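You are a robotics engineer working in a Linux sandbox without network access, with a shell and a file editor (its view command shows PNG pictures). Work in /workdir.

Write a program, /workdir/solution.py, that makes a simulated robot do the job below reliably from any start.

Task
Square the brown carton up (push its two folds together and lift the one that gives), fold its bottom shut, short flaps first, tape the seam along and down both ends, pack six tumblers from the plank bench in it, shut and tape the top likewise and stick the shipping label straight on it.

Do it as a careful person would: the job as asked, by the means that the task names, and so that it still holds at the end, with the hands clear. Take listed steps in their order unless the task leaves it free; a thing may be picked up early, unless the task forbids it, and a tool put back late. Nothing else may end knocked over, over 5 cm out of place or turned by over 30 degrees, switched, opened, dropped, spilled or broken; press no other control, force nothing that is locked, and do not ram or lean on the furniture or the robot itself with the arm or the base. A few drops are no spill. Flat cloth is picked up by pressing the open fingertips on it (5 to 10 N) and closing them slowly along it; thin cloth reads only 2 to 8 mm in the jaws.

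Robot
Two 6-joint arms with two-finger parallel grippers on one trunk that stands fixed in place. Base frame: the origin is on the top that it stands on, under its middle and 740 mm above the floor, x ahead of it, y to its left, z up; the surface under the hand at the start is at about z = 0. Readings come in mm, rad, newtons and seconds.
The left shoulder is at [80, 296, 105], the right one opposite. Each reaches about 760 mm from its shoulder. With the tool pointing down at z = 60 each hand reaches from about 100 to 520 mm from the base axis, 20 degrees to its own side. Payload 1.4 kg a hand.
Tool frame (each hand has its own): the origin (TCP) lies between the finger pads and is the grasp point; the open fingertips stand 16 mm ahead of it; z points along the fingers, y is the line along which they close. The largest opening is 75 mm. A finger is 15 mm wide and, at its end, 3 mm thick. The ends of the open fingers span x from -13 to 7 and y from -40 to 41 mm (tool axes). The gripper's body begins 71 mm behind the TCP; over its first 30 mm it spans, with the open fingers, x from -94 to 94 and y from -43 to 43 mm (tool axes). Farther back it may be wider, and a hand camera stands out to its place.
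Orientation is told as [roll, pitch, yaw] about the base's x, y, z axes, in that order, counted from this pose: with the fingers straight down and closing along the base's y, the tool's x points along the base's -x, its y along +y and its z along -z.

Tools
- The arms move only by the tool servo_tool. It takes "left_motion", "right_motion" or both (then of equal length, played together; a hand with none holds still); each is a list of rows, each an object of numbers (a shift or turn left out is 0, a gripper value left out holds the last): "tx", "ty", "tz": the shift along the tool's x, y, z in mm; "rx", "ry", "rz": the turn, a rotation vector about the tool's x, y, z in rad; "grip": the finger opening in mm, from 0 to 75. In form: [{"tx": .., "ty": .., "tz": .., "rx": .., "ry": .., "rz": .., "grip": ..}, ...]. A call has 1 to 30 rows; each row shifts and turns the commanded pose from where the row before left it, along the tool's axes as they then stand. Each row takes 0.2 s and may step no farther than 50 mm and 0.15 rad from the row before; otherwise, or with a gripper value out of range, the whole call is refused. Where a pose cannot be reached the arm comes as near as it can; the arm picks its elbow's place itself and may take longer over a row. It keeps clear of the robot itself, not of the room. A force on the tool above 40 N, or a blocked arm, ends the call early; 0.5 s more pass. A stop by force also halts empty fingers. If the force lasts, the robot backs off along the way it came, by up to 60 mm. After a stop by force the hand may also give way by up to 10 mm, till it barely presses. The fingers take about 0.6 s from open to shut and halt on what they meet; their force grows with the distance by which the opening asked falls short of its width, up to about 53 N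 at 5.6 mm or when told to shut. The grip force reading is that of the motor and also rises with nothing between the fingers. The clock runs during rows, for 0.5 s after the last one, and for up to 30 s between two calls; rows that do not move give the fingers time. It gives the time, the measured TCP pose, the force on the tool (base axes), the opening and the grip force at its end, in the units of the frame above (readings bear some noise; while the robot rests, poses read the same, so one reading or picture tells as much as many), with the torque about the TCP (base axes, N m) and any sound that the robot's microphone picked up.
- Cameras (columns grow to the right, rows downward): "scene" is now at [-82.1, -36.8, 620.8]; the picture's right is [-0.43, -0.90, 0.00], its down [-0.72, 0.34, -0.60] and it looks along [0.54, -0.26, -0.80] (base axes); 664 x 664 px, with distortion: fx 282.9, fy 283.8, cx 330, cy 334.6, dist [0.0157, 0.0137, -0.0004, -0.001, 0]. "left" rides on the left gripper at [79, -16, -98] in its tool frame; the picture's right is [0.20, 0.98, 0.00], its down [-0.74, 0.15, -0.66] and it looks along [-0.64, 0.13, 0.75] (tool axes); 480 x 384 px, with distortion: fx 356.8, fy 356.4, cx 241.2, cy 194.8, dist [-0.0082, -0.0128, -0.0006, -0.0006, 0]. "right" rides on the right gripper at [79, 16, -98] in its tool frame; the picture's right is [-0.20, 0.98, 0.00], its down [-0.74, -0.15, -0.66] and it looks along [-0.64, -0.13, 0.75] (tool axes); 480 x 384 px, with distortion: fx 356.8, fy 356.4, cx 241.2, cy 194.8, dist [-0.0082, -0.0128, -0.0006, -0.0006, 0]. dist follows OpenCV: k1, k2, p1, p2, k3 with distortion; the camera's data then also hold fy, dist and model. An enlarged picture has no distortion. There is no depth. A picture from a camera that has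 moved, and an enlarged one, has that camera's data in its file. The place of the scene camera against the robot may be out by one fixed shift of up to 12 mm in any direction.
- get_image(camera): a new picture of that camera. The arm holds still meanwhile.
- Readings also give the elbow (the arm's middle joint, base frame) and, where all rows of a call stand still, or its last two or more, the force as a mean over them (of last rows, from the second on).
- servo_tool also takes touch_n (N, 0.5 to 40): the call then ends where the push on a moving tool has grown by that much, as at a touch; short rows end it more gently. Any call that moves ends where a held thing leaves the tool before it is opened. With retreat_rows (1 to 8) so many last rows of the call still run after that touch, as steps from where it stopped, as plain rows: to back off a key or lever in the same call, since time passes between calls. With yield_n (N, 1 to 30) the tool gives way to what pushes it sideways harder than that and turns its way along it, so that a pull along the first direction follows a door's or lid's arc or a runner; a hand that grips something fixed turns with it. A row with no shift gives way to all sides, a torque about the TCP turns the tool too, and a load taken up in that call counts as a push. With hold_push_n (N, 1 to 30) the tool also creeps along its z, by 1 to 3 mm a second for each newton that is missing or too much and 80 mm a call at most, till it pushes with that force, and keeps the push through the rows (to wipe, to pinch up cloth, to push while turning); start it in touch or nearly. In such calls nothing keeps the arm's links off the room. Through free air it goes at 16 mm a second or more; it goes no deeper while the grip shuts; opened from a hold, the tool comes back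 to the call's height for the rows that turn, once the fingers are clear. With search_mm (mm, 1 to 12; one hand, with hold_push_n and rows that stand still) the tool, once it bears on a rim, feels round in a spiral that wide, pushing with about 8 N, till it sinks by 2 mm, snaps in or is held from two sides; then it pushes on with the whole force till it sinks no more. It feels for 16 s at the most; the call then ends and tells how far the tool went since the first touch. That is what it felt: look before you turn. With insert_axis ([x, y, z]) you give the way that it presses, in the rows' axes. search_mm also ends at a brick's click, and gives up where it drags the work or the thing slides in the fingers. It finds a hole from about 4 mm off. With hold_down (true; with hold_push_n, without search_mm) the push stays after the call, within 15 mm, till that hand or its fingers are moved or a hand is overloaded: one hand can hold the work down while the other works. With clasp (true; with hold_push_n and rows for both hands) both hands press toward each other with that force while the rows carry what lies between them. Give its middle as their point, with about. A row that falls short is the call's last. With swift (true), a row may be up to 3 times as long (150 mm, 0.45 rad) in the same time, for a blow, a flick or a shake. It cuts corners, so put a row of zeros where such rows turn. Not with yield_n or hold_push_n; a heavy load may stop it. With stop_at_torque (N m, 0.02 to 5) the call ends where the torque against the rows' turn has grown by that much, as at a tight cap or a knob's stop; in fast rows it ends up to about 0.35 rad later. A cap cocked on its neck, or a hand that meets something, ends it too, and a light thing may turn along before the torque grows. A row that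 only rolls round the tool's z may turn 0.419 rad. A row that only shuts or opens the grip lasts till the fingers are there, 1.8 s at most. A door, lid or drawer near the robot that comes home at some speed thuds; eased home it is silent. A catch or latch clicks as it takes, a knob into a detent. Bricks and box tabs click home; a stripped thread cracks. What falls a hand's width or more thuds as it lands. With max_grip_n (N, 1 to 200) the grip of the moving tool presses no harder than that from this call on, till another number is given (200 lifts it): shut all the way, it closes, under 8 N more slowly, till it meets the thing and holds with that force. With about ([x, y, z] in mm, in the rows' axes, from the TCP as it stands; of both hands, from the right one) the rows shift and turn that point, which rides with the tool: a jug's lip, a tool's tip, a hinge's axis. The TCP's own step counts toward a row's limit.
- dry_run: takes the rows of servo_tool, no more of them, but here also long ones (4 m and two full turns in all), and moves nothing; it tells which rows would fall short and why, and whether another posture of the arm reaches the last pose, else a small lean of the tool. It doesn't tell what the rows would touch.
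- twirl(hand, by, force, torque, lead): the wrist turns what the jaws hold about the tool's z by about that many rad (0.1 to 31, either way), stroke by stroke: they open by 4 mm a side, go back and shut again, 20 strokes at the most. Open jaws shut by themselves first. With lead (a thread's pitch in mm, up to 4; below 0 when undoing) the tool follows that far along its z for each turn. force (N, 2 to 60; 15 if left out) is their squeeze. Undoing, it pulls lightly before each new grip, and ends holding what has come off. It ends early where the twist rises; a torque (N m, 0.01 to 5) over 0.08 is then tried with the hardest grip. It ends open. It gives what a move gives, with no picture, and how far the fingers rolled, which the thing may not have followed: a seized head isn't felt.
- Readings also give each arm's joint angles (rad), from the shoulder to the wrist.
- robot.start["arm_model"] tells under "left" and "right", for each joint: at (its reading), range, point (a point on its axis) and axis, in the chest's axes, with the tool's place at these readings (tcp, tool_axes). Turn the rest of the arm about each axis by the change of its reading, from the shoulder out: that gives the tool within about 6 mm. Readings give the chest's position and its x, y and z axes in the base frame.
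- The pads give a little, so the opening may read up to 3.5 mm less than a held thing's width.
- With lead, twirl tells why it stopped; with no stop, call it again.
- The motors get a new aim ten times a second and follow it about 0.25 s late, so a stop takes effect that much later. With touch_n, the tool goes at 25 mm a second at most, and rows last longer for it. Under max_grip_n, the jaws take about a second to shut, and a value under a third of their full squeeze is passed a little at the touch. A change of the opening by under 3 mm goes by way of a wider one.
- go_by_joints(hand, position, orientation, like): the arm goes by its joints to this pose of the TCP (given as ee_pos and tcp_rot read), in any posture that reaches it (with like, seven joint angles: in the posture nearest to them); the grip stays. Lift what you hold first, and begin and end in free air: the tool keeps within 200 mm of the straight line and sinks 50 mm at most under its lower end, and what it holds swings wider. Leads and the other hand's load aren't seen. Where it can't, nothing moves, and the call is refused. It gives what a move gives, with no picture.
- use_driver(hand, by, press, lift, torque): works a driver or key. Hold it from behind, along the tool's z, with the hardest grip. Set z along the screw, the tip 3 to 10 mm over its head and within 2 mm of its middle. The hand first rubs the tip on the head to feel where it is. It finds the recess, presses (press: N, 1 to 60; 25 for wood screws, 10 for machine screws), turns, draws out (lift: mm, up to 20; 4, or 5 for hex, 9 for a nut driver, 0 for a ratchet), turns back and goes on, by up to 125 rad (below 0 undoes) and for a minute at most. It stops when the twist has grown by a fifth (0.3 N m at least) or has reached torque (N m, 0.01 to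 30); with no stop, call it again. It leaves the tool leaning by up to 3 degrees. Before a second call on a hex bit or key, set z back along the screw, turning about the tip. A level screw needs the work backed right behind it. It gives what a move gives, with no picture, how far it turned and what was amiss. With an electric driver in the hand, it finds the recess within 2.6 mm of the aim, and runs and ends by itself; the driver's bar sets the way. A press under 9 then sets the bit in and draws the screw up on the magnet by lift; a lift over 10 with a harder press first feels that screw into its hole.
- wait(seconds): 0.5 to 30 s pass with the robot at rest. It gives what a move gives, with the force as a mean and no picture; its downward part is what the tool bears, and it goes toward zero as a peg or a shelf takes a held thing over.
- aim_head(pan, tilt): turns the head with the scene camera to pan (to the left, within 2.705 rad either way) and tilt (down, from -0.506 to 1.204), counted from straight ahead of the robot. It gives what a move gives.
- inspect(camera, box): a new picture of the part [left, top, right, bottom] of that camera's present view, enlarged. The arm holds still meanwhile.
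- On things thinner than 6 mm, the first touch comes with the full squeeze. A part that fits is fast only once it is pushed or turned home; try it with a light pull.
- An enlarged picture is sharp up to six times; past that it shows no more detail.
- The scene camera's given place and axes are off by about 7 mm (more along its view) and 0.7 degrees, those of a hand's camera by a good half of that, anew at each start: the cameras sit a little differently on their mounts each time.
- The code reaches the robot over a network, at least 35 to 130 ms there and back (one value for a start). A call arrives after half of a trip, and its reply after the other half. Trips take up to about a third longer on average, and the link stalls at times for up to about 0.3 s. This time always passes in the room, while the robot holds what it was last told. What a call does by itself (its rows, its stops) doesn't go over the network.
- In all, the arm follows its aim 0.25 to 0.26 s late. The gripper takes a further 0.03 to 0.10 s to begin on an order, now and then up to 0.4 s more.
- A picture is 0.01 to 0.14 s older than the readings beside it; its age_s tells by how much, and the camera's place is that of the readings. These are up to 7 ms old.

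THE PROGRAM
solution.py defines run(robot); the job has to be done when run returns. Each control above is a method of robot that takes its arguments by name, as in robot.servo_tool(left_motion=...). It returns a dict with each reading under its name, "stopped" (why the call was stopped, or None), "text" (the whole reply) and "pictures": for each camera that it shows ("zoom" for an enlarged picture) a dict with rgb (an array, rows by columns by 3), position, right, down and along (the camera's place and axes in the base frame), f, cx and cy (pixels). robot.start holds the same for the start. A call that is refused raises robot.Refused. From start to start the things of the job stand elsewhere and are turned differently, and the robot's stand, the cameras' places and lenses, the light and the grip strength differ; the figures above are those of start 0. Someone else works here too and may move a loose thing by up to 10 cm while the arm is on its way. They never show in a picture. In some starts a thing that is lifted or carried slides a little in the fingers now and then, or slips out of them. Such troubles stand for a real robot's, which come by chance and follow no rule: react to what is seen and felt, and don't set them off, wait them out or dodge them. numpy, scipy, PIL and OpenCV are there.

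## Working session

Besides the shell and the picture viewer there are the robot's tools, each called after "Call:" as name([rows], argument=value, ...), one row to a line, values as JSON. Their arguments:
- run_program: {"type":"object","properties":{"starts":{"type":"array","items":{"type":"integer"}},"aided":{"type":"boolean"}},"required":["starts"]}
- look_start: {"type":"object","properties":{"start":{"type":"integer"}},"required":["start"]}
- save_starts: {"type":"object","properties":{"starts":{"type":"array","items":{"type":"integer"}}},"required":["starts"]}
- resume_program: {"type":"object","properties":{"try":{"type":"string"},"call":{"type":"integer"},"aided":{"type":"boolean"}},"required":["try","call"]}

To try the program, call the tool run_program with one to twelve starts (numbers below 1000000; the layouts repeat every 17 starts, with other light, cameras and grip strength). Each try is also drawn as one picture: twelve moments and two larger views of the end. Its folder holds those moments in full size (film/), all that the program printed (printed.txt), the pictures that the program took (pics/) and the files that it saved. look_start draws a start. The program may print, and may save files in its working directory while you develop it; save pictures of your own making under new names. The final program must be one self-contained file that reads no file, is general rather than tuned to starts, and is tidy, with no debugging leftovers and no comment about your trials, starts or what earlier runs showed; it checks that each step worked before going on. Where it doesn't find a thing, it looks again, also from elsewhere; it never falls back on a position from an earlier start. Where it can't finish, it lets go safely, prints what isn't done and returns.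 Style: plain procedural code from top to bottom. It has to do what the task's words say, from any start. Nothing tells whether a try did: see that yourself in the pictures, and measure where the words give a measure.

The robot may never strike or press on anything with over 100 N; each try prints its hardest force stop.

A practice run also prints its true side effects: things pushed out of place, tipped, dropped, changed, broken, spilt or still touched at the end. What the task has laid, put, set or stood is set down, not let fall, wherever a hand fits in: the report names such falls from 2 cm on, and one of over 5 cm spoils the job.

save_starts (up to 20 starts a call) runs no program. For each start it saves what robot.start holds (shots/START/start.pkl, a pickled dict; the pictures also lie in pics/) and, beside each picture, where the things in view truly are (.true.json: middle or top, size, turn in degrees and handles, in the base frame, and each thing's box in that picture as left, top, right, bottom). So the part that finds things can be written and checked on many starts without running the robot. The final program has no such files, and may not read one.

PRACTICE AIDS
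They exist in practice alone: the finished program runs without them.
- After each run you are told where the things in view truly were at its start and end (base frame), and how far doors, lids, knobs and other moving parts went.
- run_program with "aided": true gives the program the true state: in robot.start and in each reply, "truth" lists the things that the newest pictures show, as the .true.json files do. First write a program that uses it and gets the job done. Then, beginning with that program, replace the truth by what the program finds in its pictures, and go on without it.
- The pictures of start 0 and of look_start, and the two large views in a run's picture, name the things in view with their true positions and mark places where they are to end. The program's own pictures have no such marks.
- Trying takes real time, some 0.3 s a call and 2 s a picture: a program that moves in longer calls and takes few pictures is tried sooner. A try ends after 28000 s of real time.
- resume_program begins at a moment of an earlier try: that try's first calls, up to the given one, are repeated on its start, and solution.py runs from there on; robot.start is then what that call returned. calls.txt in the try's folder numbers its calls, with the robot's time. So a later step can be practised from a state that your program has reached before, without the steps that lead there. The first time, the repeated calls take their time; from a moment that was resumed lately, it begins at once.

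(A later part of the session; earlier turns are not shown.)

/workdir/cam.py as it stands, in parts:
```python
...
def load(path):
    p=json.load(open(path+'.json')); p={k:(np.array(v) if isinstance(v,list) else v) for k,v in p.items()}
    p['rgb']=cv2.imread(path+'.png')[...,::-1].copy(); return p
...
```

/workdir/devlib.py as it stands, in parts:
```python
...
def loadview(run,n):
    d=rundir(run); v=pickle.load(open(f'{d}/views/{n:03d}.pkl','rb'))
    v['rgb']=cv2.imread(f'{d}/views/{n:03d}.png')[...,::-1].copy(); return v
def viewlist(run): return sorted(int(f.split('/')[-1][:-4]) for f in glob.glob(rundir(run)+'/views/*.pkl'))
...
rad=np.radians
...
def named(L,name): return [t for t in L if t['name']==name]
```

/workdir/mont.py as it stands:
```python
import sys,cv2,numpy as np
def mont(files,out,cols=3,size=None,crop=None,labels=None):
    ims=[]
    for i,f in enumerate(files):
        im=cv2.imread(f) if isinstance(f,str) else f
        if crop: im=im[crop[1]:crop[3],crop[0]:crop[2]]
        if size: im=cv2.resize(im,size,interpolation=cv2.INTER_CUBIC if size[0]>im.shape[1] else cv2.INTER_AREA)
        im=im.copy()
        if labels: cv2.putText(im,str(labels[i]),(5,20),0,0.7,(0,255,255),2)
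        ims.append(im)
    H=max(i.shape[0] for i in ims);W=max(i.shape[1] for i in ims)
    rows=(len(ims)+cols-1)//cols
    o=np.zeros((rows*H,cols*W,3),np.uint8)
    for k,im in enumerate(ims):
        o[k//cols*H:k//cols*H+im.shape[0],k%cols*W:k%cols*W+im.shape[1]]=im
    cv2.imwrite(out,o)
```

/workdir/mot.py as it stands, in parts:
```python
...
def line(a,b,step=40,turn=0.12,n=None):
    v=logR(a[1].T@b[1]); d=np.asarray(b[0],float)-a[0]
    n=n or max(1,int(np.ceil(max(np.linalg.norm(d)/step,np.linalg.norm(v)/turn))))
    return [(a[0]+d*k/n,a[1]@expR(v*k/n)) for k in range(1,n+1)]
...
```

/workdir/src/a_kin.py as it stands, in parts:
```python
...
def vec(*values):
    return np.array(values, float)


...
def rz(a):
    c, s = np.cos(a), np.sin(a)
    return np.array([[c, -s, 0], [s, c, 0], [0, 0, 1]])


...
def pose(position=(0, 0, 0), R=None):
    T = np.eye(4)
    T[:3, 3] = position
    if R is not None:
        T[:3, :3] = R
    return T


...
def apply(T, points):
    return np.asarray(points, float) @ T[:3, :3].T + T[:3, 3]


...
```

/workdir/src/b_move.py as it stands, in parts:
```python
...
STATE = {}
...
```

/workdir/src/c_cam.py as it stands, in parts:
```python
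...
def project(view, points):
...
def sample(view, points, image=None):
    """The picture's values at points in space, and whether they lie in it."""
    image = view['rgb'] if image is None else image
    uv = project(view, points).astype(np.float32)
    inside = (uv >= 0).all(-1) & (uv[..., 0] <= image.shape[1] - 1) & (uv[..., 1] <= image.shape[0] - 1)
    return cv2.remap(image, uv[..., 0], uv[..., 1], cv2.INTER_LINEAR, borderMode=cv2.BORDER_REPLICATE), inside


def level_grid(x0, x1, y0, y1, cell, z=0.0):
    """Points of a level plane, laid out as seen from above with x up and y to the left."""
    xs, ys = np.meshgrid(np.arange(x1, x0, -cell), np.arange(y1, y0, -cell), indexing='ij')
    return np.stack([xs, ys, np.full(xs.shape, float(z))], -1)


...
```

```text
truly, at the end (base frame, mm): brown carton middle [134.0, -79.0, 2.0], turned -91.0 degrees; tumbler middle [189.0, 83.0, 29.0], turned -100.0 degrees; brown carton inside top [94.0, -78.0, 74.0], turned -91.0 degrees; tumbler middle [343.0, -130.0, 29.0], turned -110.0 degrees; tumbler middle [199.0, 161.0, 29.0], turned -60.0 degrees; tumbler middle [369.0, 267.0, 29.0], turned -89.0 degrees; tumbler middle [278.0, 168.0, 29.0], turned -63.0 degrees; tumbler middle [208.0, 301.0, 29.0], turned -79.0 degrees; shipping label middle [312.0, 22.0, 75.0], turned -81.0 degrees
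truly, parts that move: brown carton back top flap turns from 90 (shut) to 0 (open) degrees: 0 at the start, 0 to 0 on the way, 0 at the end; brown carton back wall turns from 90 (shut) to 0 (open) degrees: 178 at the start, 178 to 178 on the way, 178 at the end; brown carton front top flap turns from 90 (shut) to 0 (open) degrees: 0 at the start, 0 to 0 on the way, 0 at the end; brown carton left top flap turns from 90 (shut) to 0 (open) degrees: 0 at the start, 0 to 0 on the way, 0 at the end; brown carton back bottom flap turns from 90 (shut) to 0 (open) degrees: 0 at the start, 0 to 0 on the way, 0 at the end; brown carton left wall turns from 90 (shut) to 0 (open) degrees: 2 at the start, 2 to 2 on the way, 2 at the end; brown carton left bottom flap turns from 90 (shut) to 0 (open) degrees: 0 at the start, 0 to 0 on the way, 0 at the end; brown carton front bottom flap turns from 90 (shut) to 0 (open) degrees: 0 at the start, 0 to 0 on the way, 0 at the end
calibration 20 0.6759683184864109 [ 0.5  0.7  0.5 -0.2 -0.6 -0.3  0.7 -1.5 -0.3  1.1 -1.3  0.2 -0.8  1.3  0.6 -1.   0.3 -2.2 -1.4 -1.  -0.6  0.3 -0.5  0.6 -0.1 -0.9  0.2  0.8 -0.6  1.1 -1.   0.5 -0.5 -0.9 -0.1  0.6 -0.   0.7  0.2]
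calibration 20 0.68979278497922 [ 0.5  0.6  0.3 -0.3 -0.4 -0.4  0.6 -1.3 -0.3  1.1 -1.4  0.3 -0.9  1.3  0.5 -0.7  0.2 -2.2 -1.4 -1.2 -0.9  0.3 -0.3  0.7 -0.2 -0.8 -0.1  0.8 -0.6  1.  -1.1  0.5 -0.7 -0.9 -0.1  0.5  0.   0.6  0.3]
MARK cal call 49 clock 69.0 real 320
MARK end call 59 clock 109.5 real 362

start 10: the program ran to its end; ended at 110 s after 60 calls; force stops 0; side effects: none; picture: runs/059_start10/film.png
truly, at the start (base frame, mm): tumbler middle [333.0, 63.0, 29.0], turned -112.0 degrees; brown carton inside top [109.0, -148.0, 74.0], turned -82.0 degrees; tumbler middle [193.0, 18.0, 29.0], turned -90.0 degrees; tumbler middle [302.0, -44.0, 29.0], turned -83.0 degrees; tumbler middle [275.0, 144.0, 29.0], turned -120.0 degrees; tumbler middle [163.0, 197.0, 29.0], turned -97.0 degrees; tumbler middle [152.0, 91.0, 29.0], turned -106.0 degrees; shipping label middle [297.0, -167.0, 75.0], turned -84.0 degrees; label feeder middle [330.0, -163.0, 38.0], turned -84.0 degrees; brown carton back top flap middle [248.0, -269.0, 11.0], turned to 0.0 degrees (shut 90.0, open 0.0); carton leaflet middle [616.0, -335.0, 133.0], turned -90.0 degrees; brown carton back wall middle [168.0, -280.0, 11.0], turned to 178.0 degrees (shut 90.0, open 0.0); brown carton front top flap middle [228.0, -130.0, 2.0], turned to 0.0 degrees (shut 90.0, open 0.0); red tape gun middle [219.0, -500.0, 29.0], turned -8.0 degrees; brown carton left top flap middle [220.0, -101.0, 8.0], turned to 0.0 degrees (shut 90.0, open 0.0); brown carton back bottom flap middle [87.0, -292.0, 11.0], turned to 0.0 degrees (shut 90.0, open 0.0)
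truly, at the end (base frame, mm): tumbler middle [333.0, 63.0, 29.0], turned -112.0 degrees; brown carton inside top [109.0, -148.0, 74.0], turned -82.0 degrees; tumbler middle [193.0, 18.0, 29.0], turned -90.0 degrees; tumbler middle [302.0, -44.0, 29.0], turned -83.0 degrees; tumbler middle [275.0, 144.0, 29.0], turned -120.0 degrees; tumbler middle [163.0, 197.0, 29.0], turned -97.0 degrees; tumbler middle [152.0, 91.0, 29.0], turned -106.0 degrees; shipping label middle [297.0, -167.0, 75.0], turned -84.0 degrees; label feeder middle [330.0, -163.0, 38.0], turned -84.0 degrees
truly, parts that move: brown carton back top flap turns from 90 (shut) to 0 (open) degrees: 0 at the start, 0 to 0 on the way, 0 at the end; brown carton back wall turns from 90 (shut) to 0 (open) degrees: 178 at the start, 178 to 178 on the way, 178 at the end; brown carton front top flap turns from 90 (shut) to 0 (open) degrees: 0 at the start, 0 to 0 on the way, 0 at the end; brown carton left top flap turns from 90 (shut) to 0 (open) degrees: 0 at the start, 0 to 0 on the way, 0 at the end; brown carton back bottom flap turns from 90 (shut) to 0 (open) degrees: 0 at the start, 0 to 0 on the way, 0 at the end; brown carton left wall turns from 90 (shut) to 0 (open) degrees: 2 at the start, 2 to 2 on the way, 2 at the end; brown carton left bottom flap turns from 90 (shut) to 0 (open) degrees: 0 at the start, 0 to 0 on the way, 0 at the end; brown carton front bottom flap turns from 90 (shut) to 0 (open) degrees: 0 at the start, 0 to 0 on the way, 0 at the end
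calibration 20 0.5568592881108126 [ 0.4  0.8  0.7  0.8  1.3 -0.7  0.5 -1.  -0.1 -0.1 -0.8 -0.2  0.7 -0.4  0.8  0.   0.4 -0.4 -1.4  0.3 -0.   0.2 -0.2  0.7 -0.1 -1.3 -0.4  0.9 -0.2  0.4  0.2 -0.1 -3.1 -0.7 -0.2 -0.2  0.1  0.4  0.6]
calibration 20 0.5569405595930843 [ 0.4  0.7  0.6  0.7  1.3 -0.7  0.3 -1.1  0.  -0.  -0.6 -0.2  0.7 -0.4  0.9  0.1  0.3 -0.5 -1.4  0.3  0.   0.1 -0.1  0.6 -0.1 -1.  -0.3  0.9 -0.2  0.4  0.1 -0.2 -3.2 -0.7 -0.2 -0.2  0.1  0.3  0.5]
MARK cal call 49 clock 68.4 real 278
MARK end call 60 clock 108.8 real 330

start 12: the program ran to its end; ended at 112 s after 57 calls; force stops 0; side effects: none; picture: runs/059_start12/film.png
truly, at the start (base frame, mm): brown carton middle [316.0, -478.0, 2.0], turned -26.0 degrees; tumbler middle [398.0, -177.0, 29.0], turned -14.0 degrees; brown carton inside top [299.0, -513.0, 74.0], turned -26.0 degrees; tumbler middle [376.0, -321.0, 29.0], turned -38.0 degrees; tumbler middle [297.0, -277.0, 29.0], turned -58.0 degrees; tumbler middle [450.0, -280.0, 29.0], turned -43.0 degrees; tumbler middle [309.0, -126.0, 29.0], turned -40.0 degrees; tumbler middle [236.0, -200.0, 29.0], turned -49.0 degrees; shipping label middle [552.0, -396.0, 75.0], turned -18.0 degrees; brown carton left bottom flap middle [256.0, -535.0, 8.0], turned to 0.0 degrees (shut 90.0, open 0.0); brown carton front bottom flap middle [281.0, -551.0, 2.0], turned to 0.0 degrees (shut 90.0, open 0.0); brown carton left wall middle [289.0, -465.0, 8.0], turned to 2.0 degrees (shut 90.0, open 0.0); brown carton back bottom flap middle [407.0, -611.0, 11.0], turned to 0.0 degrees (shut 90.0, open 0.0); brown carton left top flap middle [323.0, -395.0, 8.0], turned to 0.0 degrees (shut 90.0, open 0.0); brown carton back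 wall middle [443.0, -538.0, 11.0], turned to 178.0 degrees (shut 90.0, open 0.0); brown carton front top flap middle [351.0, -404.0, 2.0], turned to 0.0 degrees (shut 90.0, open 0.0)
truly, at the end (base frame, mm): brown carton middle [316.0, -478.0, 2.0], turned -26.0 degrees; tumbler middle [398.0, -177.0, 29.0], turned -14.0 degrees; brown carton inside top [299.0, -513.0, 74.0], turned -26.0 degrees; tumbler middle [376.0, -321.0, 29.0], turned -38.0 degrees; tumbler middle [297.0, -277.0, 29.0], turned -58.0 degrees; tumbler middle [450.0, -280.0, 29.0], turned -43.0 degrees; tumbler middle [309.0, -126.0, 29.0], turned -40.0 degrees; tumbler middle [236.0, -200.0, 29.0], turned -49.0 degrees; shipping label middle [552.0, -396.0, 75.0], turned -18.0 degrees
truly, parts that move: brown carton left bottom flap turns from 90 (shut) to 0 (open) degrees: 0 at the start, 0 to 0 on the way, 0 at the end; brown carton front bottom flap turns from 90 (shut) to 0 (open) degrees: 0 at the start, 0 to 0 on the way, 0 at the end; brown carton left wall turns from 90 (shut) to 0 (open) degrees: 2 at the start, 2 to 2 on the way, 2 at the end; brown carton back bottom flap turns from 90 (shut) to 0 (open) degrees: 0 at the start, 0 to 0 on the way, 0 at the end; brown carton left top flap turns from 90 (shut) to 0 (open) degrees: 0 at the start, 0 to 0 on the way, 0 at the end; brown carton back wall turns from 90 (shut) to 0 (open) degrees: 178 at the start, 178 to 178 on the way, 178 at the end; brown carton front top flap turns from 90 (shut) to 0 (open) degrees: 0 at the start, 0 to 0 on the way, 0 at the end; brown carton back top flap turns from 90 (shut) to 0 (open) degrees: 0 at the start, 0 to 0 on the way, 0 at the end
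calibration 20 0.4975849510107362 [ 0.3  0.2 -0.6 -1.1  0.1 -0.2  0.4 -1.3 -0.3  0.1 -0.7  0.2 -0.4 -0.2  1.4  0.2 -0.7 -1.6 -0.   0.4  0.   0.3 -0.2  0.3 -0.2 -0.8 -0.1  0.7 -0.3 -0.4 -0.3  0.4 -0.2 -0.4  0.5  0.5  0.1  0.3 -0. ]
calibration 20 0.5147773512804175 [ 0.3  0.3 -0.5 -1.1  0.1 -0.2  0.4 -1.3 -0.3  0.  -0.8  0.2 -0.4 -0.2  1.4  0.2 -0.6 -1.7  0.   0.3 -0.1  0.3 -0.2  0.3 -0.2 -0.8 -0.1  0.6 -0.3 -0.4 -0.2  0.5 -0.2 -0.2  0.4  0.4  0.1  0.3 -0. ]
MARK cal call 49 clock 71.3 real 356
MARK end call 57 clock 111.5 real 395

start 14: the program ran to its end; ended at 109 s after 57 calls; force stops 0; side effects: none; picture: runs/059_start14/film.png
truly, at the start (base frame, mm): tumbler middle [296.0, -146.0, 29.0], turned -45.0 degrees; tumbler middle [239.0, -89.0, 29.0], turned -45.0 degrees; tumbler middle [354.0, -204.0, 29.0], turned -45.0 degrees; tumbler middle [296.0, -261.0, 29.0], turned -45.0 degrees; tumbler middle [239.0, -204.0, 29.0], turned -45.0 degrees; tumbler middle [182.0, -146.0, 29.0], turned -45.0 degrees; shipping label middle [469.0, -267.0, 75.0], turned -45.0 degrees; label feeder middle [492.0, -243.0, 38.0], turned -45.0 degrees; brown carton left top flap middle [376.0, -387.0, 8.0], turned to 0.0 degrees (shut 90.0, open 0.0); brown carton front top flap middle [400.0, -406.0, 2.0], turned to 0.0 degrees (shut 90.0, open 0.0); brown carton left wall middle [322.0, -442.0, 8.0], turned to 2.0 degrees (shut 90.0, open 0.0); brown carton back top flap middle [499.0, -505.0, 11.0], turned to 0.0 degrees (shut 90.0, open 0.0); brown carton left bottom flap middle [267.0, -497.0, 8.0], turned to 0.0 degrees (shut 90.0, open 0.0); brown carton front bottom flap middle [285.0, -521.0, 2.0], turned to 0.0 degrees (shut 90.0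, open 0.0); brown carton back wall middle [442.0, -562.0, 11.0], turned to 178.0 degrees (shut 90.0, open 0.0); brown carton back bottom flap middle [384.0, -620.0, 11.0], turned to 0.0 degrees (shut 90.0, open 0.0)
truly, at the end (base frame, mm): brown carton middle [343.0, -463.0, 2.0], turned -45.0 degrees; tumbler middle [296.0, -146.0, 29.0], turned -45.0 degrees; brown carton inside top [315.0, -491.0, 74.0], turned -45.0 degrees; tumbler middle [239.0, -89.0, 29.0], turned -45.0 degrees; tumbler middle [354.0, -204.0, 29.0], turned -45.0 degrees; tumbler middle [296.0, -261.0, 29.0], turned -45.0 degrees; tumbler middle [239.0, -204.0, 29.0], turned -45.0 degrees; tumbler middle [182.0, -146.0, 29.0], turned -45.0 degrees; shipping label middle [469.0, -267.0, 75.0], turned -45.0 degrees
truly, parts that move: brown carton left top flap turns from 90 (shut) to 0 (open) degrees: 0 at the start, 0 to 0 on the way, 0 at the end; brown carton front top flap turns from 90 (shut) to 0 (open) degrees: 0 at the start, 0 to 0 on the way, 0 at the end; brown carton left wall turns from 90 (shut) to 0 (open) degrees: 2 at the start, 2 to 2 on the way, 2 at the end; brown carton back top flap turns from 90 (shut) to 0 (open) degrees: 0 at the start, 0 to 0 on the way, 0 at the end; brown carton left bottom flap turns from 90 (shut) to 0 (open) degrees: 0 at the start, 0 to 0 on the way, 0 at the end; brown carton front bottom flap turns from 90 (shut) to 0 (open) degrees: 0 at the start, 0 to 0 on the way, 0 at the end; brown carton back wall turns from 90 (shut) to 0 (open) degrees: 178 at the start, 178 to 178 on the way, 178 at the end; brown carton back bottom flap turns from 90 (shut) to 0 (open) degrees: 0 at the start, 0 to 0 on the way, 0 at the end
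calibration 20 0.5666070585885724 [ 0.2  0.3  0.8 -1.2 -0.6  1.   0.5 -1.1 -0.3 -0.1 -0.9 -0.1  0.7 -0.5 -0.3 -0.8  0.7  1.2 -0.6  0.7  0.9 -0.1 -0.2  0.4  0.7 -1.  -0.1  0.7  1.  -1.3  0.1  0.5  0.7  1.5 -0.4 -0.7 -0.   0.4  0.3]
calibration 20 0.5763640870898437 [ 0.2  0.4  0.8 -1.1 -0.6  1.   0.5 -1.1 -0.3 -0.1 -0.8 -0.1  0.7 -0.4 -0.3 -0.8  0.6  1.2 -0.7  0.8  1.  -0.1 -0.2  0.4  0.7 -1.  -0.1  0.7  1.  -1.4  0.1  0.4  0.7  1.4 -0.4 -0.6  0.   0.3  0.3]
MARK cal call 49 clock 68.7 real 330
MARK end call 57 clock 108.9 real 367

start 16: the program ran to its end; ended at 108 s after 57 calls; force stops 0; side effects: none; picture: runs/059_start16/film.png
truly, at the start (base frame, mm): brown carton middle [343.0, -463.0, 2.0], turned -45.0 degrees; tumbler middle [296.0, -261.0, 29.0], turned -45.0 degrees; tumbler middle [296.0, -146.0, 29.0], turned -45.0 degrees; tumbler middle [239.0, -89.0, 29.0], turned -45.0 degrees; tumbler middle [182.0, -146.0, 29.0], turned -45.0 degrees; tumbler middle [239.0, -204.0, 29.0], turned -45.0 degrees; tumbler middle [354.0, -204.0, 29.0], turned -45.0 degrees; shipping label middle [469.0, -267.0, 75.0], turned -45.0 degrees; label feeder middle [492.0, -243.0, 38.0], turned -45.0 degrees; brown carton left top flap middle [376.0, -387.0, 8.0], turned to 0.0 degrees (shut 90.0, open 0.0); brown carton front top flap middle [400.0, -406.0, 2.0], turned to 0.0 degrees (shut 90.0, open 0.0); brown carton left wall middle [322.0, -442.0, 8.0], turned to 2.0 degrees (shut 90.0, open 0.0); brown carton back top flap middle [499.0, -505.0, 11.0], turned to 0.0 degrees (shut 90.0, open 0.0); brown carton left bottom flap middle [267.0, -497.0, 8.0], turned to 0.0 degrees (shut 90.0, open 0.0); brown carton front bottom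 flap middle [285.0, -521.0, 2.0], turned to 0.0 degrees (shut 90.0, open 0.0); brown carton back wall middle [442.0, -562.0, 11.0], turned to 178.0 degrees (shut 90.0, open 0.0)
truly, at the end (base frame, mm): brown carton middle [343.0, -463.0, 2.0], turned -45.0 degrees; tumbler middle [296.0, -261.0, 29.0], turned -45.0 degrees; brown carton inside top [315.0, -491.0, 74.0], turned -45.0 degrees; tumbler middle [296.0, -146.0, 29.0], turned -45.0 degrees; tumbler middle [239.0, -89.0, 29.0], turned -45.0 degrees; tumbler middle [182.0, -146.0, 29.0], turned -45.0 degrees; tumbler middle [239.0, -204.0, 29.0], turned -45.0 degrees; tumbler middle [354.0, -204.0, 29.0], turned -45.0 degrees; shipping label middle [469.0, -267.0, 75.0], turned -45.0 degrees
truly, parts that move: brown carton left top flap turns from 90 (shut) to 0 (open) degrees: 0 at the start, 0 to 0 on the way, 0 at the end; brown carton front top flap turns from 90 (shut) to 0 (open) degrees: 0 at the start, 0 to 0 on the way, 0 at the end; brown carton left wall turns from 90 (shut) to 0 (open) degrees: 2 at the start, 2 to 2 on the way, 2 at the end; brown carton back top flap turns from 90 (shut) to 0 (open) degrees: 0 at the start, 0 to 0 on the way, 0 at the end; brown carton left bottom flap turns from 90 (shut) to 0 (open) degrees: 0 at the start, 0 to 0 on the way, 0 at the end; brown carton front bottom flap turns from 90 (shut) to 0 (open) degrees: 0 at the start, 0 to 0 on the way, 0 at the end; brown carton back wall turns from 90 (shut) to 0 (open) degrees: 178 at the start, 178 to 178 on the way, 178 at the end; brown carton back bottom flap turns from 90 (shut) to 0 (open) degrees: 0 at the start, 0 to 0 on the way, 0 at the end
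calibration 20 0.4842765150902789 [ 0.5 -0.5 -0.3  0.8  0.4 -0.6  0.2 -1.3 -0.1  0.3 -0.8  0.2 -0.2 -0.1  0.4 -1.3  0.8 -0.9 -1.4 -0.1  0.3  0.1 -0.1  0.3 -0.7 -0.8 -0.1  0.5 -0.7  0.7  0.6  0.2 -1.8 -0.1 -0.7 -0.7 -0.2  0.4 -0. ]
calibration 20 0.48619985309157776 [ 0.5 -0.5 -0.3  0.8  0.4 -0.6  0.2 -1.2 -0.1  0.3 -0.8  0.  -0.2 -0.1  0.4 -1.2  0.8 -0.9 -1.4 -0.2  0.1  0.1 -0.1  0.4 -0.6 -0.7 -0.3  0.5 -0.7  0.7  0.5  0.1 -1.8 -0.2 -0.6 -0.5 -0.2  0.4  0. ]
MARK cal call 49 clock 68.0 real 329
MARK end call 57 clock 108.0 real 366

start 2: the program ran to its end; ended at 110 s after 59 calls; force stops 0; side effects: none; picture: runs/059_start2/film.png
truly, at the start (base frame, mm): tumbler middle [269.0, 6.0, 29.0], turned -106.0 degrees; brown carton inside top [144.0, -153.0, 74.0], turned -86.0 degrees; tumbler middle [337.0, 95.0, 29.0], turned -98.0 degrees; tumbler middle [184.0, 84.0, 29.0], turned -82.0 degrees; tumbler middle [309.0, 208.0, 29.0], turned -109.0 degrees; tumbler middle [212.0, 179.0, 29.0], turned -66.0 degrees; tumbler middle [186.0, 9.0, 29.0], turned -96.0 degrees; shipping label middle [384.0, -43.0, 75.0], turned -92.0 degrees; brown carton back top flap middle [275.0, -283.0, 11.0], turned to 0.0 degrees (shut 90.0, open 0.0); carton leaflet middle [591.0, -367.0, 133.0], turned -81.0 degrees; brown carton back wall middle [194.0, -289.0, 11.0], turned to 178.0 degrees (shut 90.0, open 0.0); brown carton front top flap middle [264.0, -143.0, 2.0], turned to 0.0 degrees (shut 90.0, open 0.0); brown carton left top flap middle [258.0, -114.0, 8.0], turned to 0.0 degrees (shut 90.0, open 0.0); label feeder middle [417.0, -45.0, 38.0], turned -92.0 degrees; red tape gun middle [173.0, -487.0, 29.0], turned 15.0 degrees; brown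 carton left wall middle [181.0, -120.0, 8.0], turned to 2.0 degrees (shut 90.0, open 0.0)
truly, at the end (base frame, mm): tumbler middle [269.0, 6.0, 29.0], turned -106.0 degrees; brown carton inside top [144.0, -153.0, 74.0], turned -86.0 degrees; tumbler middle [337.0, 95.0, 29.0], turned -98.0 degrees; tumbler middle [184.0, 84.0, 29.0], turned -82.0 degrees; tumbler middle [309.0, 208.0, 29.0], turned -109.0 degrees; tumbler middle [212.0, 179.0, 29.0], turned -66.0 degrees; tumbler middle [186.0, 9.0, 29.0], turned -96.0 degrees; shipping label middle [384.0, -43.0, 75.0], turned -92.0 degrees
truly, parts that move: brown carton back top flap turns from 90 (shut) to 0 (open) degrees: 0 at the start, 0 to 0 on the way, 0 at the end; brown carton back wall turns from 90 (shut) to 0 (open) degrees: 178 at the start, 178 to 178 on the way, 178 at the end; brown carton front top flap turns from 90 (shut) to 0 (open) degrees: 0 at the start, 0 to 0 on the way, 0 at the end; brown carton left top flap turns from 90 (shut) to 0 (open) degrees: 0 at the start, 0 to 0 on the way, 0 at the end; brown carton left wall turns from 90 (shut) to 0 (open) degrees: 2 at the start, 2 to 2 on the way, 2 at the end; brown carton left bottom flap turns from 90 (shut) to 0 (open) degrees: 0 at the start, 0 to 0 on the way, 0 at the end; brown carton front bottom flap turns from 90 (shut) to 0 (open) degrees: 0 at the start, 0 to 0 on the way, 0 at the end; brown carton back bottom flap turns from 90 (shut) to 0 (open) degrees: 0 at the start, 0 to 0 on the way, 0 at the end
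calibration 19 0.6077438470093649 [ 0.2 -0.2  1.5  0.2  0.3 -0.1  0.1 -1.2 -0.1  0.2  0.3 -0.3  2.2  0.6 -0.5  0.4 -0.9 -0.1 -1.3  0.2  0.2 -0.2 -0.   0.3  0.2 -0.7 -0.  -0.   0.4 -0.4  0.6  0.3 -2.  -0.1 -0.4 -0.7 -0.4  0.3  0.2]
calibration 20 0.6107974586650313 [ 0.1 -0.1  1.3  0.3  0.5 -0.2  0.  -1.1  0.   0.2  0.4 -0.6  2.2  0.7 -0.5  0.3 -1.1 -0.1 -1.3  0.3  0.3 -0.2  0.1  0.3  0.2 -0.4 -0.2 -0.1  0.4 -0.4  0.7  0.1 -1.9 -0.1 -0.4 -0.7 -0.3  0.1  0.3]
MARK cal call 49 clock 69.2 real 322
MARK end call 59 clock 109.4 real 365
```

```bash
cd /workdir
cat >> devlib.py <<'E'
SURVEY=[0,1,2,3,4,6,7,9,10,12,14,16]
def sv(n,call): return loadview('059_start%d'%n if n!=1 else '059_start1/../059_start1',call)
def rundir(r):
    return '/workdir/runs/'+r if os.path.isdir('/workdir/runs/'+r) else sorted(glob.glob(f'/workdir/runs/{r}*'))[-1]
import os
def state(run,mark='end'): STATE.update(pickle.load(open(rundir(run)+'/mark_%s.pkl'%mark,'rb'))[0])
def all_truth(run):
    out={}
    for c in viewlist(run):
        v=pickle.load(open(f'{rundir(run)}/views/{c:03d}.pkl','rb'))
        for t in v['truth'] or []: out[(t['name'],tuple(t.get('centre') or t.get('top') or t.get('middle')))]=t
    return list(out.values())
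E
python3 - <<'E'
from devlib import *
ims=[]
for n in SURVEY:
    r='059_start%d'%n; L=all_truth(r)
    print(n,[ (t['name'][:12],t.get('centre'),t.get('yaw'),t.get('handles')) for t in L if t['name'] in('red tape gun','carton leaflet','label feeder','brown carton')], viewlist(r)[-9:])
    ims.append(loadview(r,51)['rgb'][...,::-1])
cv2.imwrite('v/a.png',cv2.resize(np.vstack([np.hstack(ims[i:i+4]) for i in (0,4,8)]),None,fx=0.75,fy=0.75,interpolation=cv2.INTER_AREA))
print(sorted({t['name'] for n in SURVEY for t in all_truth('059_start%d'%n)}))
E
```

```text
0 [('brown carton', [245.0, -433.0, 2.0], -48.0, None), ('label feeder', [436.0, -109.0, 38.0], -40.0, None)] [44, 46, 48, 51, 52, 53, 55, 56, 57]
1 [('brown carton', [109.0, -46.0, 2.0], -88.0, None), ('label feeder', [462.0, 52.0, 38.0], -114.0, None), ('carton leafl', [606.0, -262.0, 133.0], -86.0, None), ('red tape gun', [258.0, -422.0, 29.0], 5.0, [[166.0, -447.0, 29.0]])] [48, 51, 52, 53, 54, 56, 57, 58, 59]
2 [('brown carton', [183.0, -150.0, 2.0], -86.0, None), ('label feeder', [417.0, -45.0, 38.0], -92.0, None), ('red tape gun', [173.0, -487.0, 29.0], 15.0, [[87.0, -527.0, 29.0]])] [48, 51, 52, 53, 54, 56, 57, 58, 59]
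3 [('brown carton', [272.0, -392.0, 2.0], -45.0, None), ('label feeder', [421.0, -173.0, 38.0], -45.0, None)] [44, 46, 48, 51, 52, 53, 55, 56, 57]
4 [('brown carton', [343.0, -463.0, 2.0], -45.0, None), ('label feeder', [492.0, -243.0, 38.0], -45.0, None)] [44, 46, 48, 51, 52, 53, 55, 56, 57]
6 [('brown carton', [243.0, -403.0, 2.0], -21.0, None), ('label feeder', [394.0, -89.0, 38.0], -65.0, None)] [44, 46, 48, 51, 52, 53, 55, 56, 57]
7 [('brown carton', [365.0, -514.0, 2.0], -52.0, None), ('label feeder', [563.0, -314.0, 38.0], -45.0, None)] [44, 46, 48, 51, 52, 53, 55, 56, 57]
9 [('brown carton', [134.0, -79.0, 2.0], -91.0, None), ('label feeder', [344.0, 26.0, 38.0], -81.0, None), ('carton leafl', [588.0, -196.0, 133.0], -88.0, None), ('red tape gun', [194.0, -430.0, 29.0], 0.0, [[101.0, -448.0, 29.0]])] [48, 51, 52, 53, 54, 56, 57, 58, 59]
10 [('label feeder', [330.0, -163.0, 38.0], -84.0, None), ('brown carton', [148.0, -142.0, 2.0], -82.0, None), ('red tape gun', [219.0, -500.0, 29.0], -8.0, [[124.0, -504.0, 29.0]])] [51, 52, 53, 54, 56, 57, 58, 59, 60]
12 [('brown carton', [316.0, -478.0, 2.0], -26.0, None), ('label feeder', [562.0, -365.0, 38.0], -18.0, None)] [44, 46, 48, 51, 52, 53, 55, 56, 57]
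14 [('brown carton', [343.0, -463.0, 2.0], -45.0, None), ('label feeder', [492.0, -243.0, 38.0], -45.0, None)] [44, 46, 48, 51, 52, 53, 55, 56, 57]
16 [('brown carton', [343.0, -463.0, 2.0], -45.0, None), ('label feeder', [492.0, -243.0, 38.0], -45.0, None)] [44, 46, 48, 51, 52, 53, 55, 56, 57]
['brown carton', 'brown carton back bottom flap', 'brown carton back top flap', 'brown carton back wall', 'brown carton front bottom flap', 'brown carton front top flap', 'brown carton inside', 'brown carton left bottom flap', 'brown carton left top flap', 'brown carton left wall', 'carton leaflet', 'label feeder', 'red tape gun', 'shipping label', 'tumbler']
```

View /workdir/v/a.png

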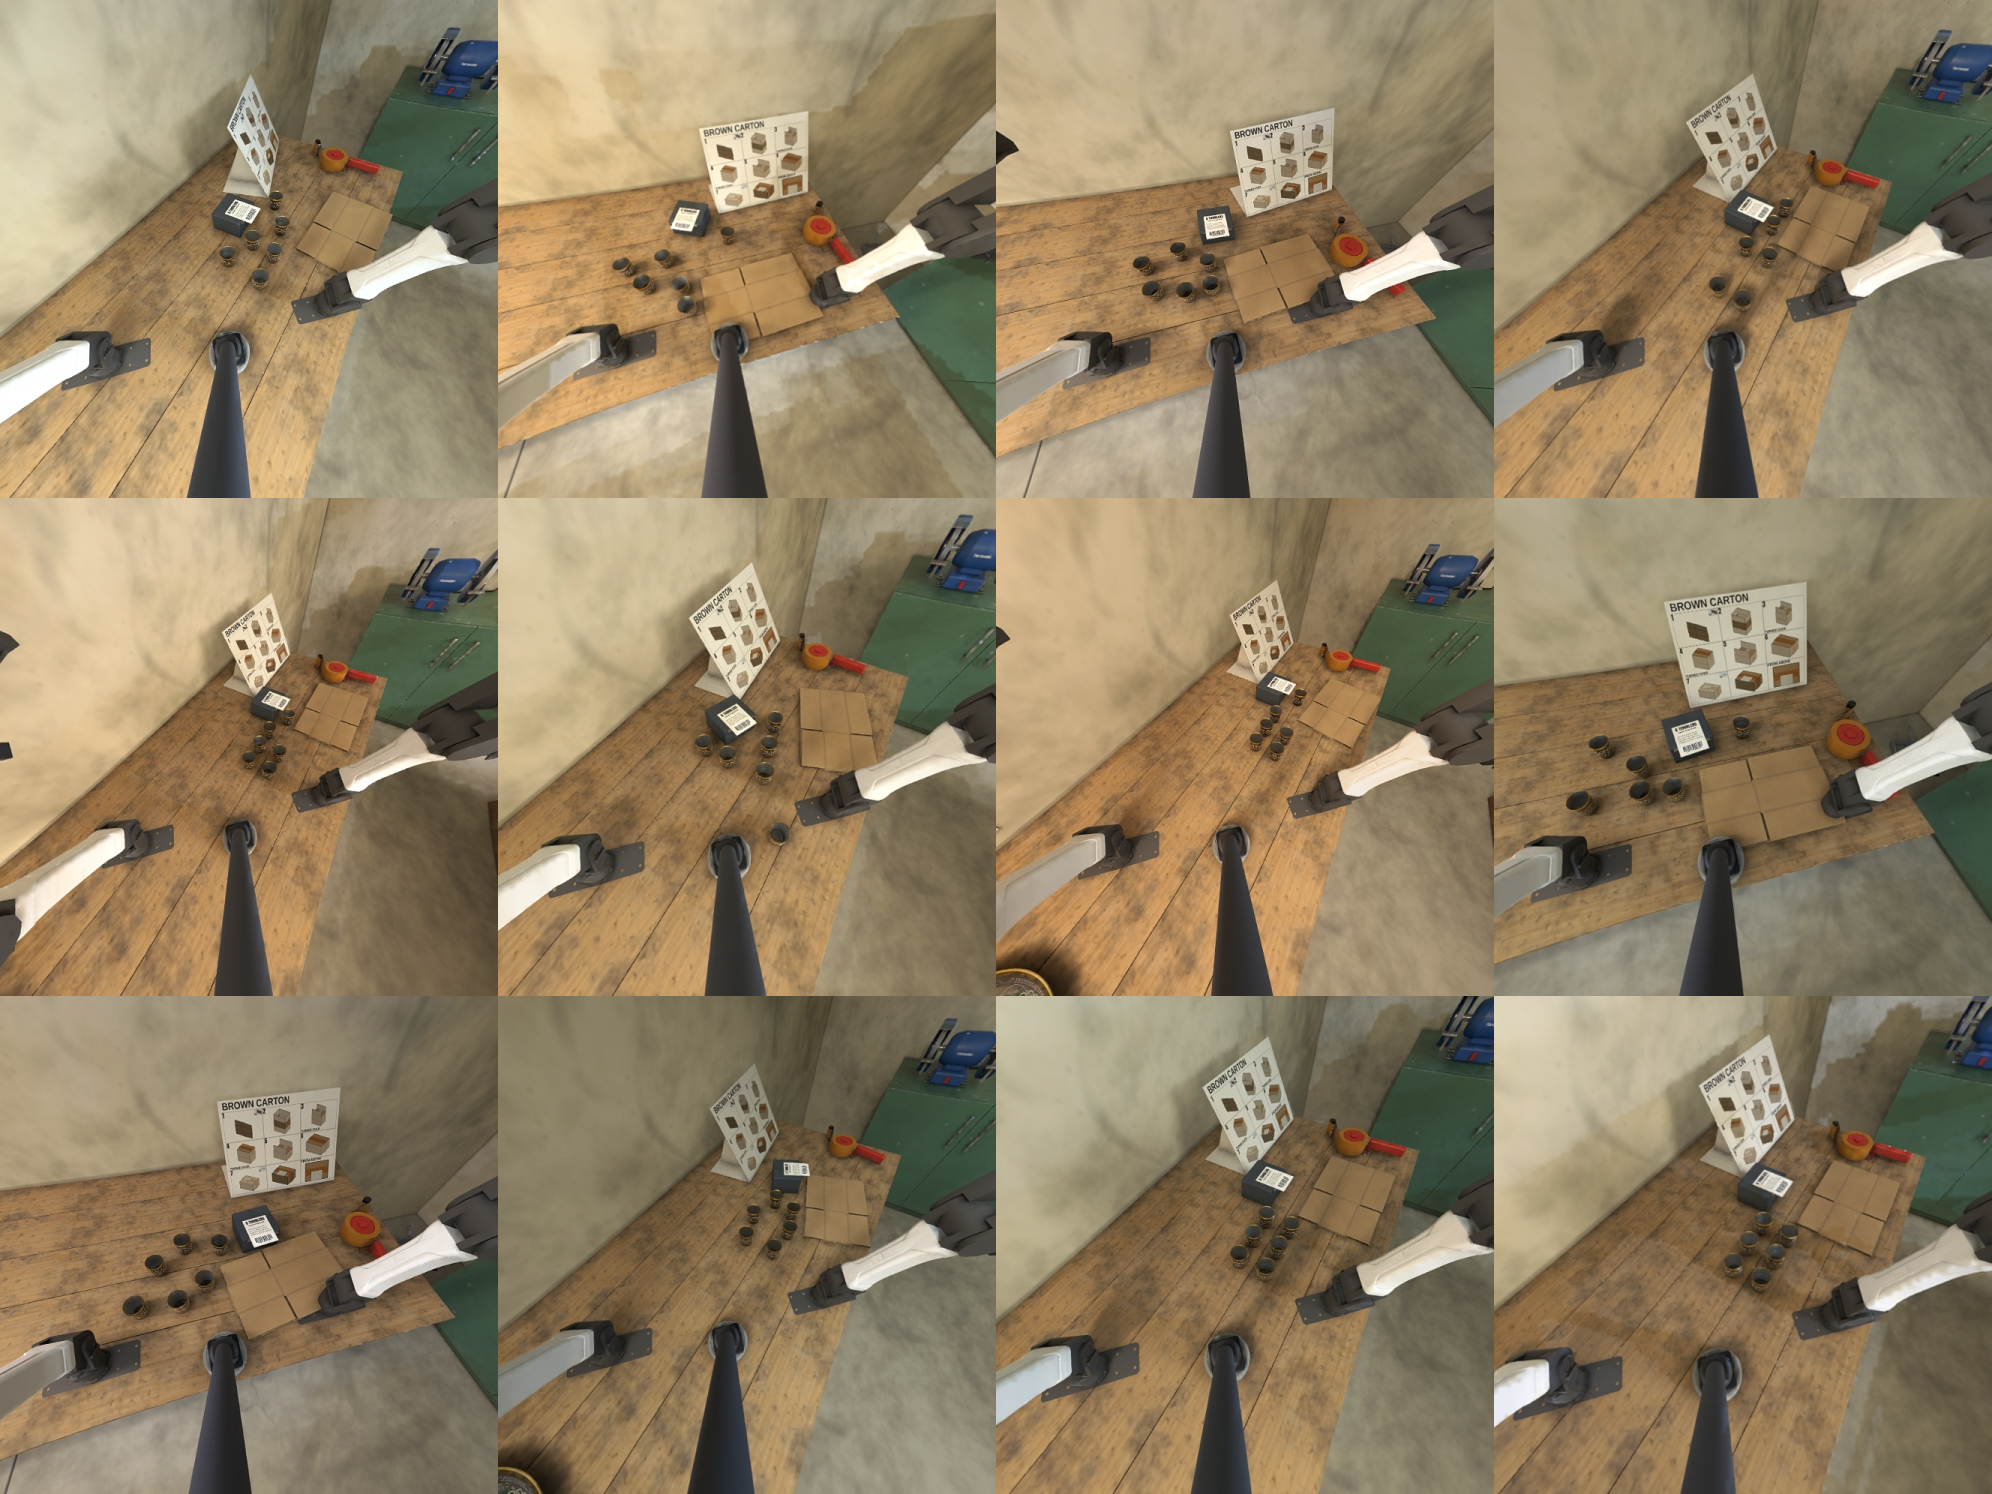

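```bash
cd /workdir; python3 - <<'E'
from devlib import *
ims=[loadview('059_start%d'%n,c)['rgb'][...,::-1] for n,c in ((7,53),(12,53),(3,53),(7,52),(10,52),(1,52))]
print(ims[0].shape)
cv2.imwrite('v/a.png',np.vstack([np.hstack(ims[i:i+3]) for i in (0,3)]))
E
```

```text
(664, 664, 3)
```

View /workdir/v/a.png

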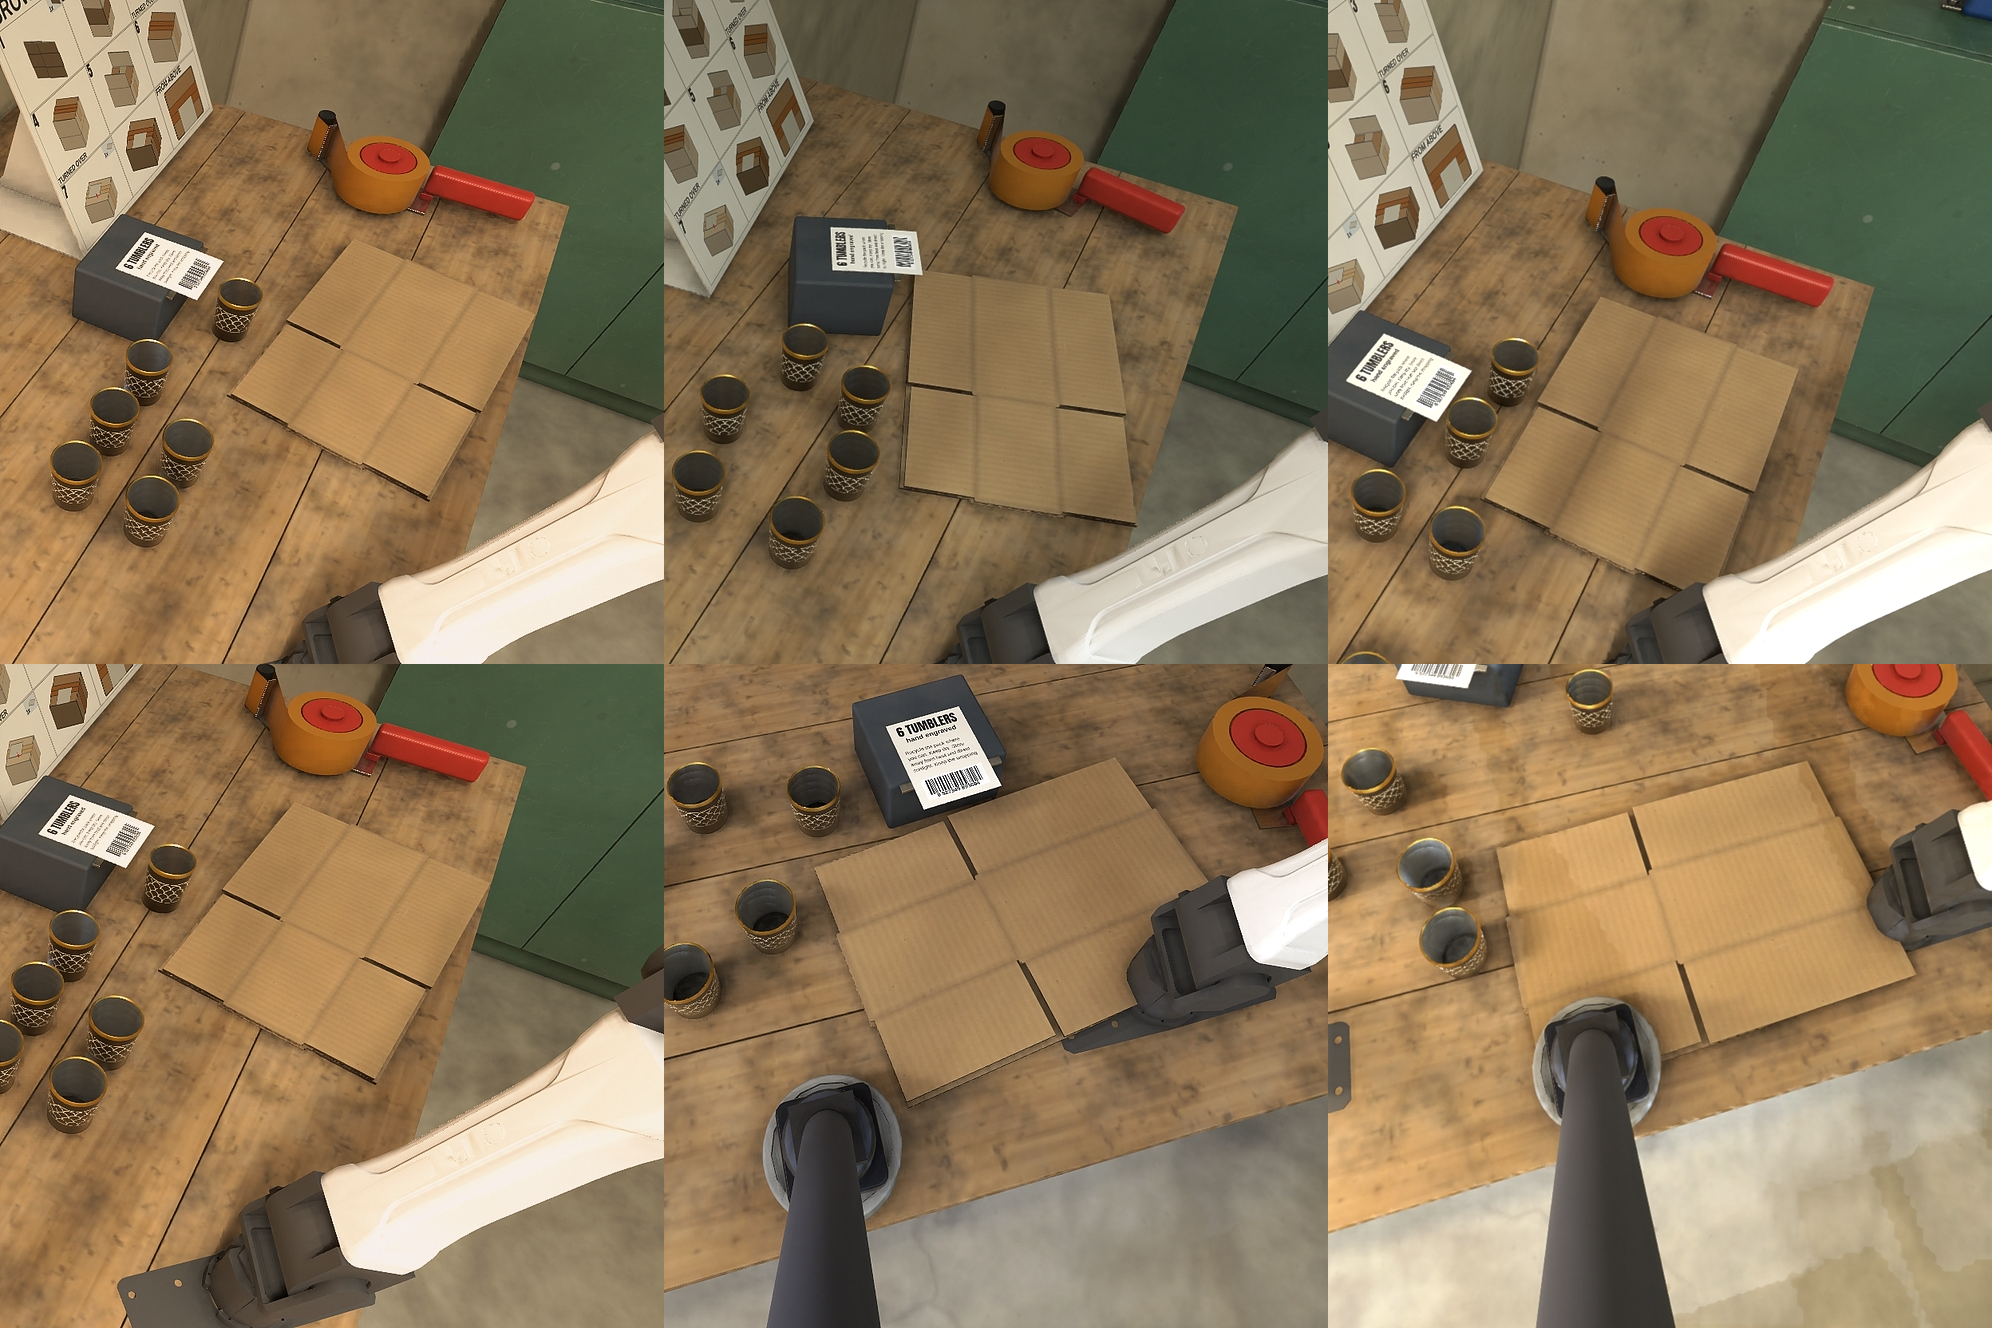

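```bash
cd /workdir; python3 - <<'E'
from devlib import *
rows={}
for n in SURVEY:
    r='059_start%d'%n; state(r); L=all_truth(r); vs=[loadview(r,c) for c in viewlist(r) if c>50]
    o=vs[0]
    def col(v,P):
        c,ins=sample(v,np.asarray(P,float).reshape(1,-1,3)); c=np.log(c[ins].astype(float)+10); return np.median(c,0) if len(c) else np.full(3,np.nan)
    ref=col(o,level_grid(60,300,-200,200,10))
    def add(k,c): c=c-ref; rows.setdefault(k,[]).append((c.mean(),c[0]-c[2],c[0]-c[1]))
    rows.setdefault('ref',[]).append((ref.mean(),ref[0]-ref[2],ref[0]-ref[1]))
    z=vs[1]
    t=named(L,'brown carton')[0]; C=pose(t['centre'],rz(rad(t['yaw'])))
    add('card',col(z,apply(C,level_grid(-60,200,-90,90,10,10)))); add('card o',col(o,apply(C,level_grid(-60,200,-90,90,10,10))))
    t=named(L,'shipping label')[0]; C=pose(t['centre'],rz(rad(t['yaw'])))
    add('label',col(o,apply(C,level_grid(-30,30,-40,40,5))));add('feeder',col(o,apply(C,level_grid(-50,50,58,85,5))))
    tl=[loadview(r,c) for c in viewlist(r)[1:5]]
    for v in tl: v['T']=v['T']@STATE['scene_fix']
    for t in named(L,'tumbler'):
        c=vec(*t['centre'][:2],58)
        for v in tl:
            uv=project(v,c)
            if (uv>50).all() and (uv<610).all():
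                ring=lambda r:[c+r*vec(np.cos(a),np.sin(a),0) for a in np.arange(24)*np.pi/12]
                add('in',col(v,ring(14))); add('rim',col(v,ring(23))); break
    f=o['rgb'].astype(float); lg=np.log(f+10); m=(lg[...,0]-lg[...,1]>0.8)
    add('red',np.median(lg[m],0))
for k,v in rows.items(): v=np.array(v); print(k,np.nanmin(v,0),np.nanmedian(v,0),np.nanmax(v,0))
ims=[]
for n in (7,10,1):
    r='059_start%d'%n; v=loadview(r,52); t=named(all_truth(r),'brown carton')[0]; C=pose((*t['centre'][:2],0),rz(rad(t['yaw'])))
    g=level_grid(-140,140,-140,280,0.7,11)[...,[1,0,2]]; im=sample(v,apply(C,g))[0]
    for x in range(-100,280,50): cv2.line(im,(int((280-x)/0.7),0),(int((280-x)/0.7),12),(255,0,0),1+(x==0))
    for y in range(-100,140,50): cv2.line(im,(0,int((140-y)/0.7)),(12,int((140-y)/0.7)),(255,0,0),1+(y==0))
    ims.append(im[:,::-1,::-1])
cv2.imwrite('v/a.png',np.hstack(ims))
E
```

```text
ref [4.7  0.52 0.18] [4.75 0.58 0.22] [4.92 0.69 0.27]
card [ 0.05 -0.01 -0.02] [ 0.13  0.01 -0.01] [0.3  0.02 0.  ]
card o [-0.01 -0.   -0.01] [ 0.04  0.02 -0.  ] [0.09 0.03 0.01]
label [ 0.51 -0.52 -0.21] [ 0.59 -0.45 -0.19] [ 0.65 -0.42 -0.17]
feeder [-0.54 -0.63 -0.28] [-0.46 -0.57 -0.24] [-0.38 -0.51 -0.19]
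in [-0.82 -0.54 -0.22] [-0.51 -0.41 -0.18] [-0.25 -0.26 -0.12]
rim [-0.66 -0.34 -0.16] [-0.34  0.03 -0.02] [-0.08  0.31  0.09]
red [-0.6   0.65  0.78] [-0.54  0.72  0.82] [-0.44  0.78  0.86]
```

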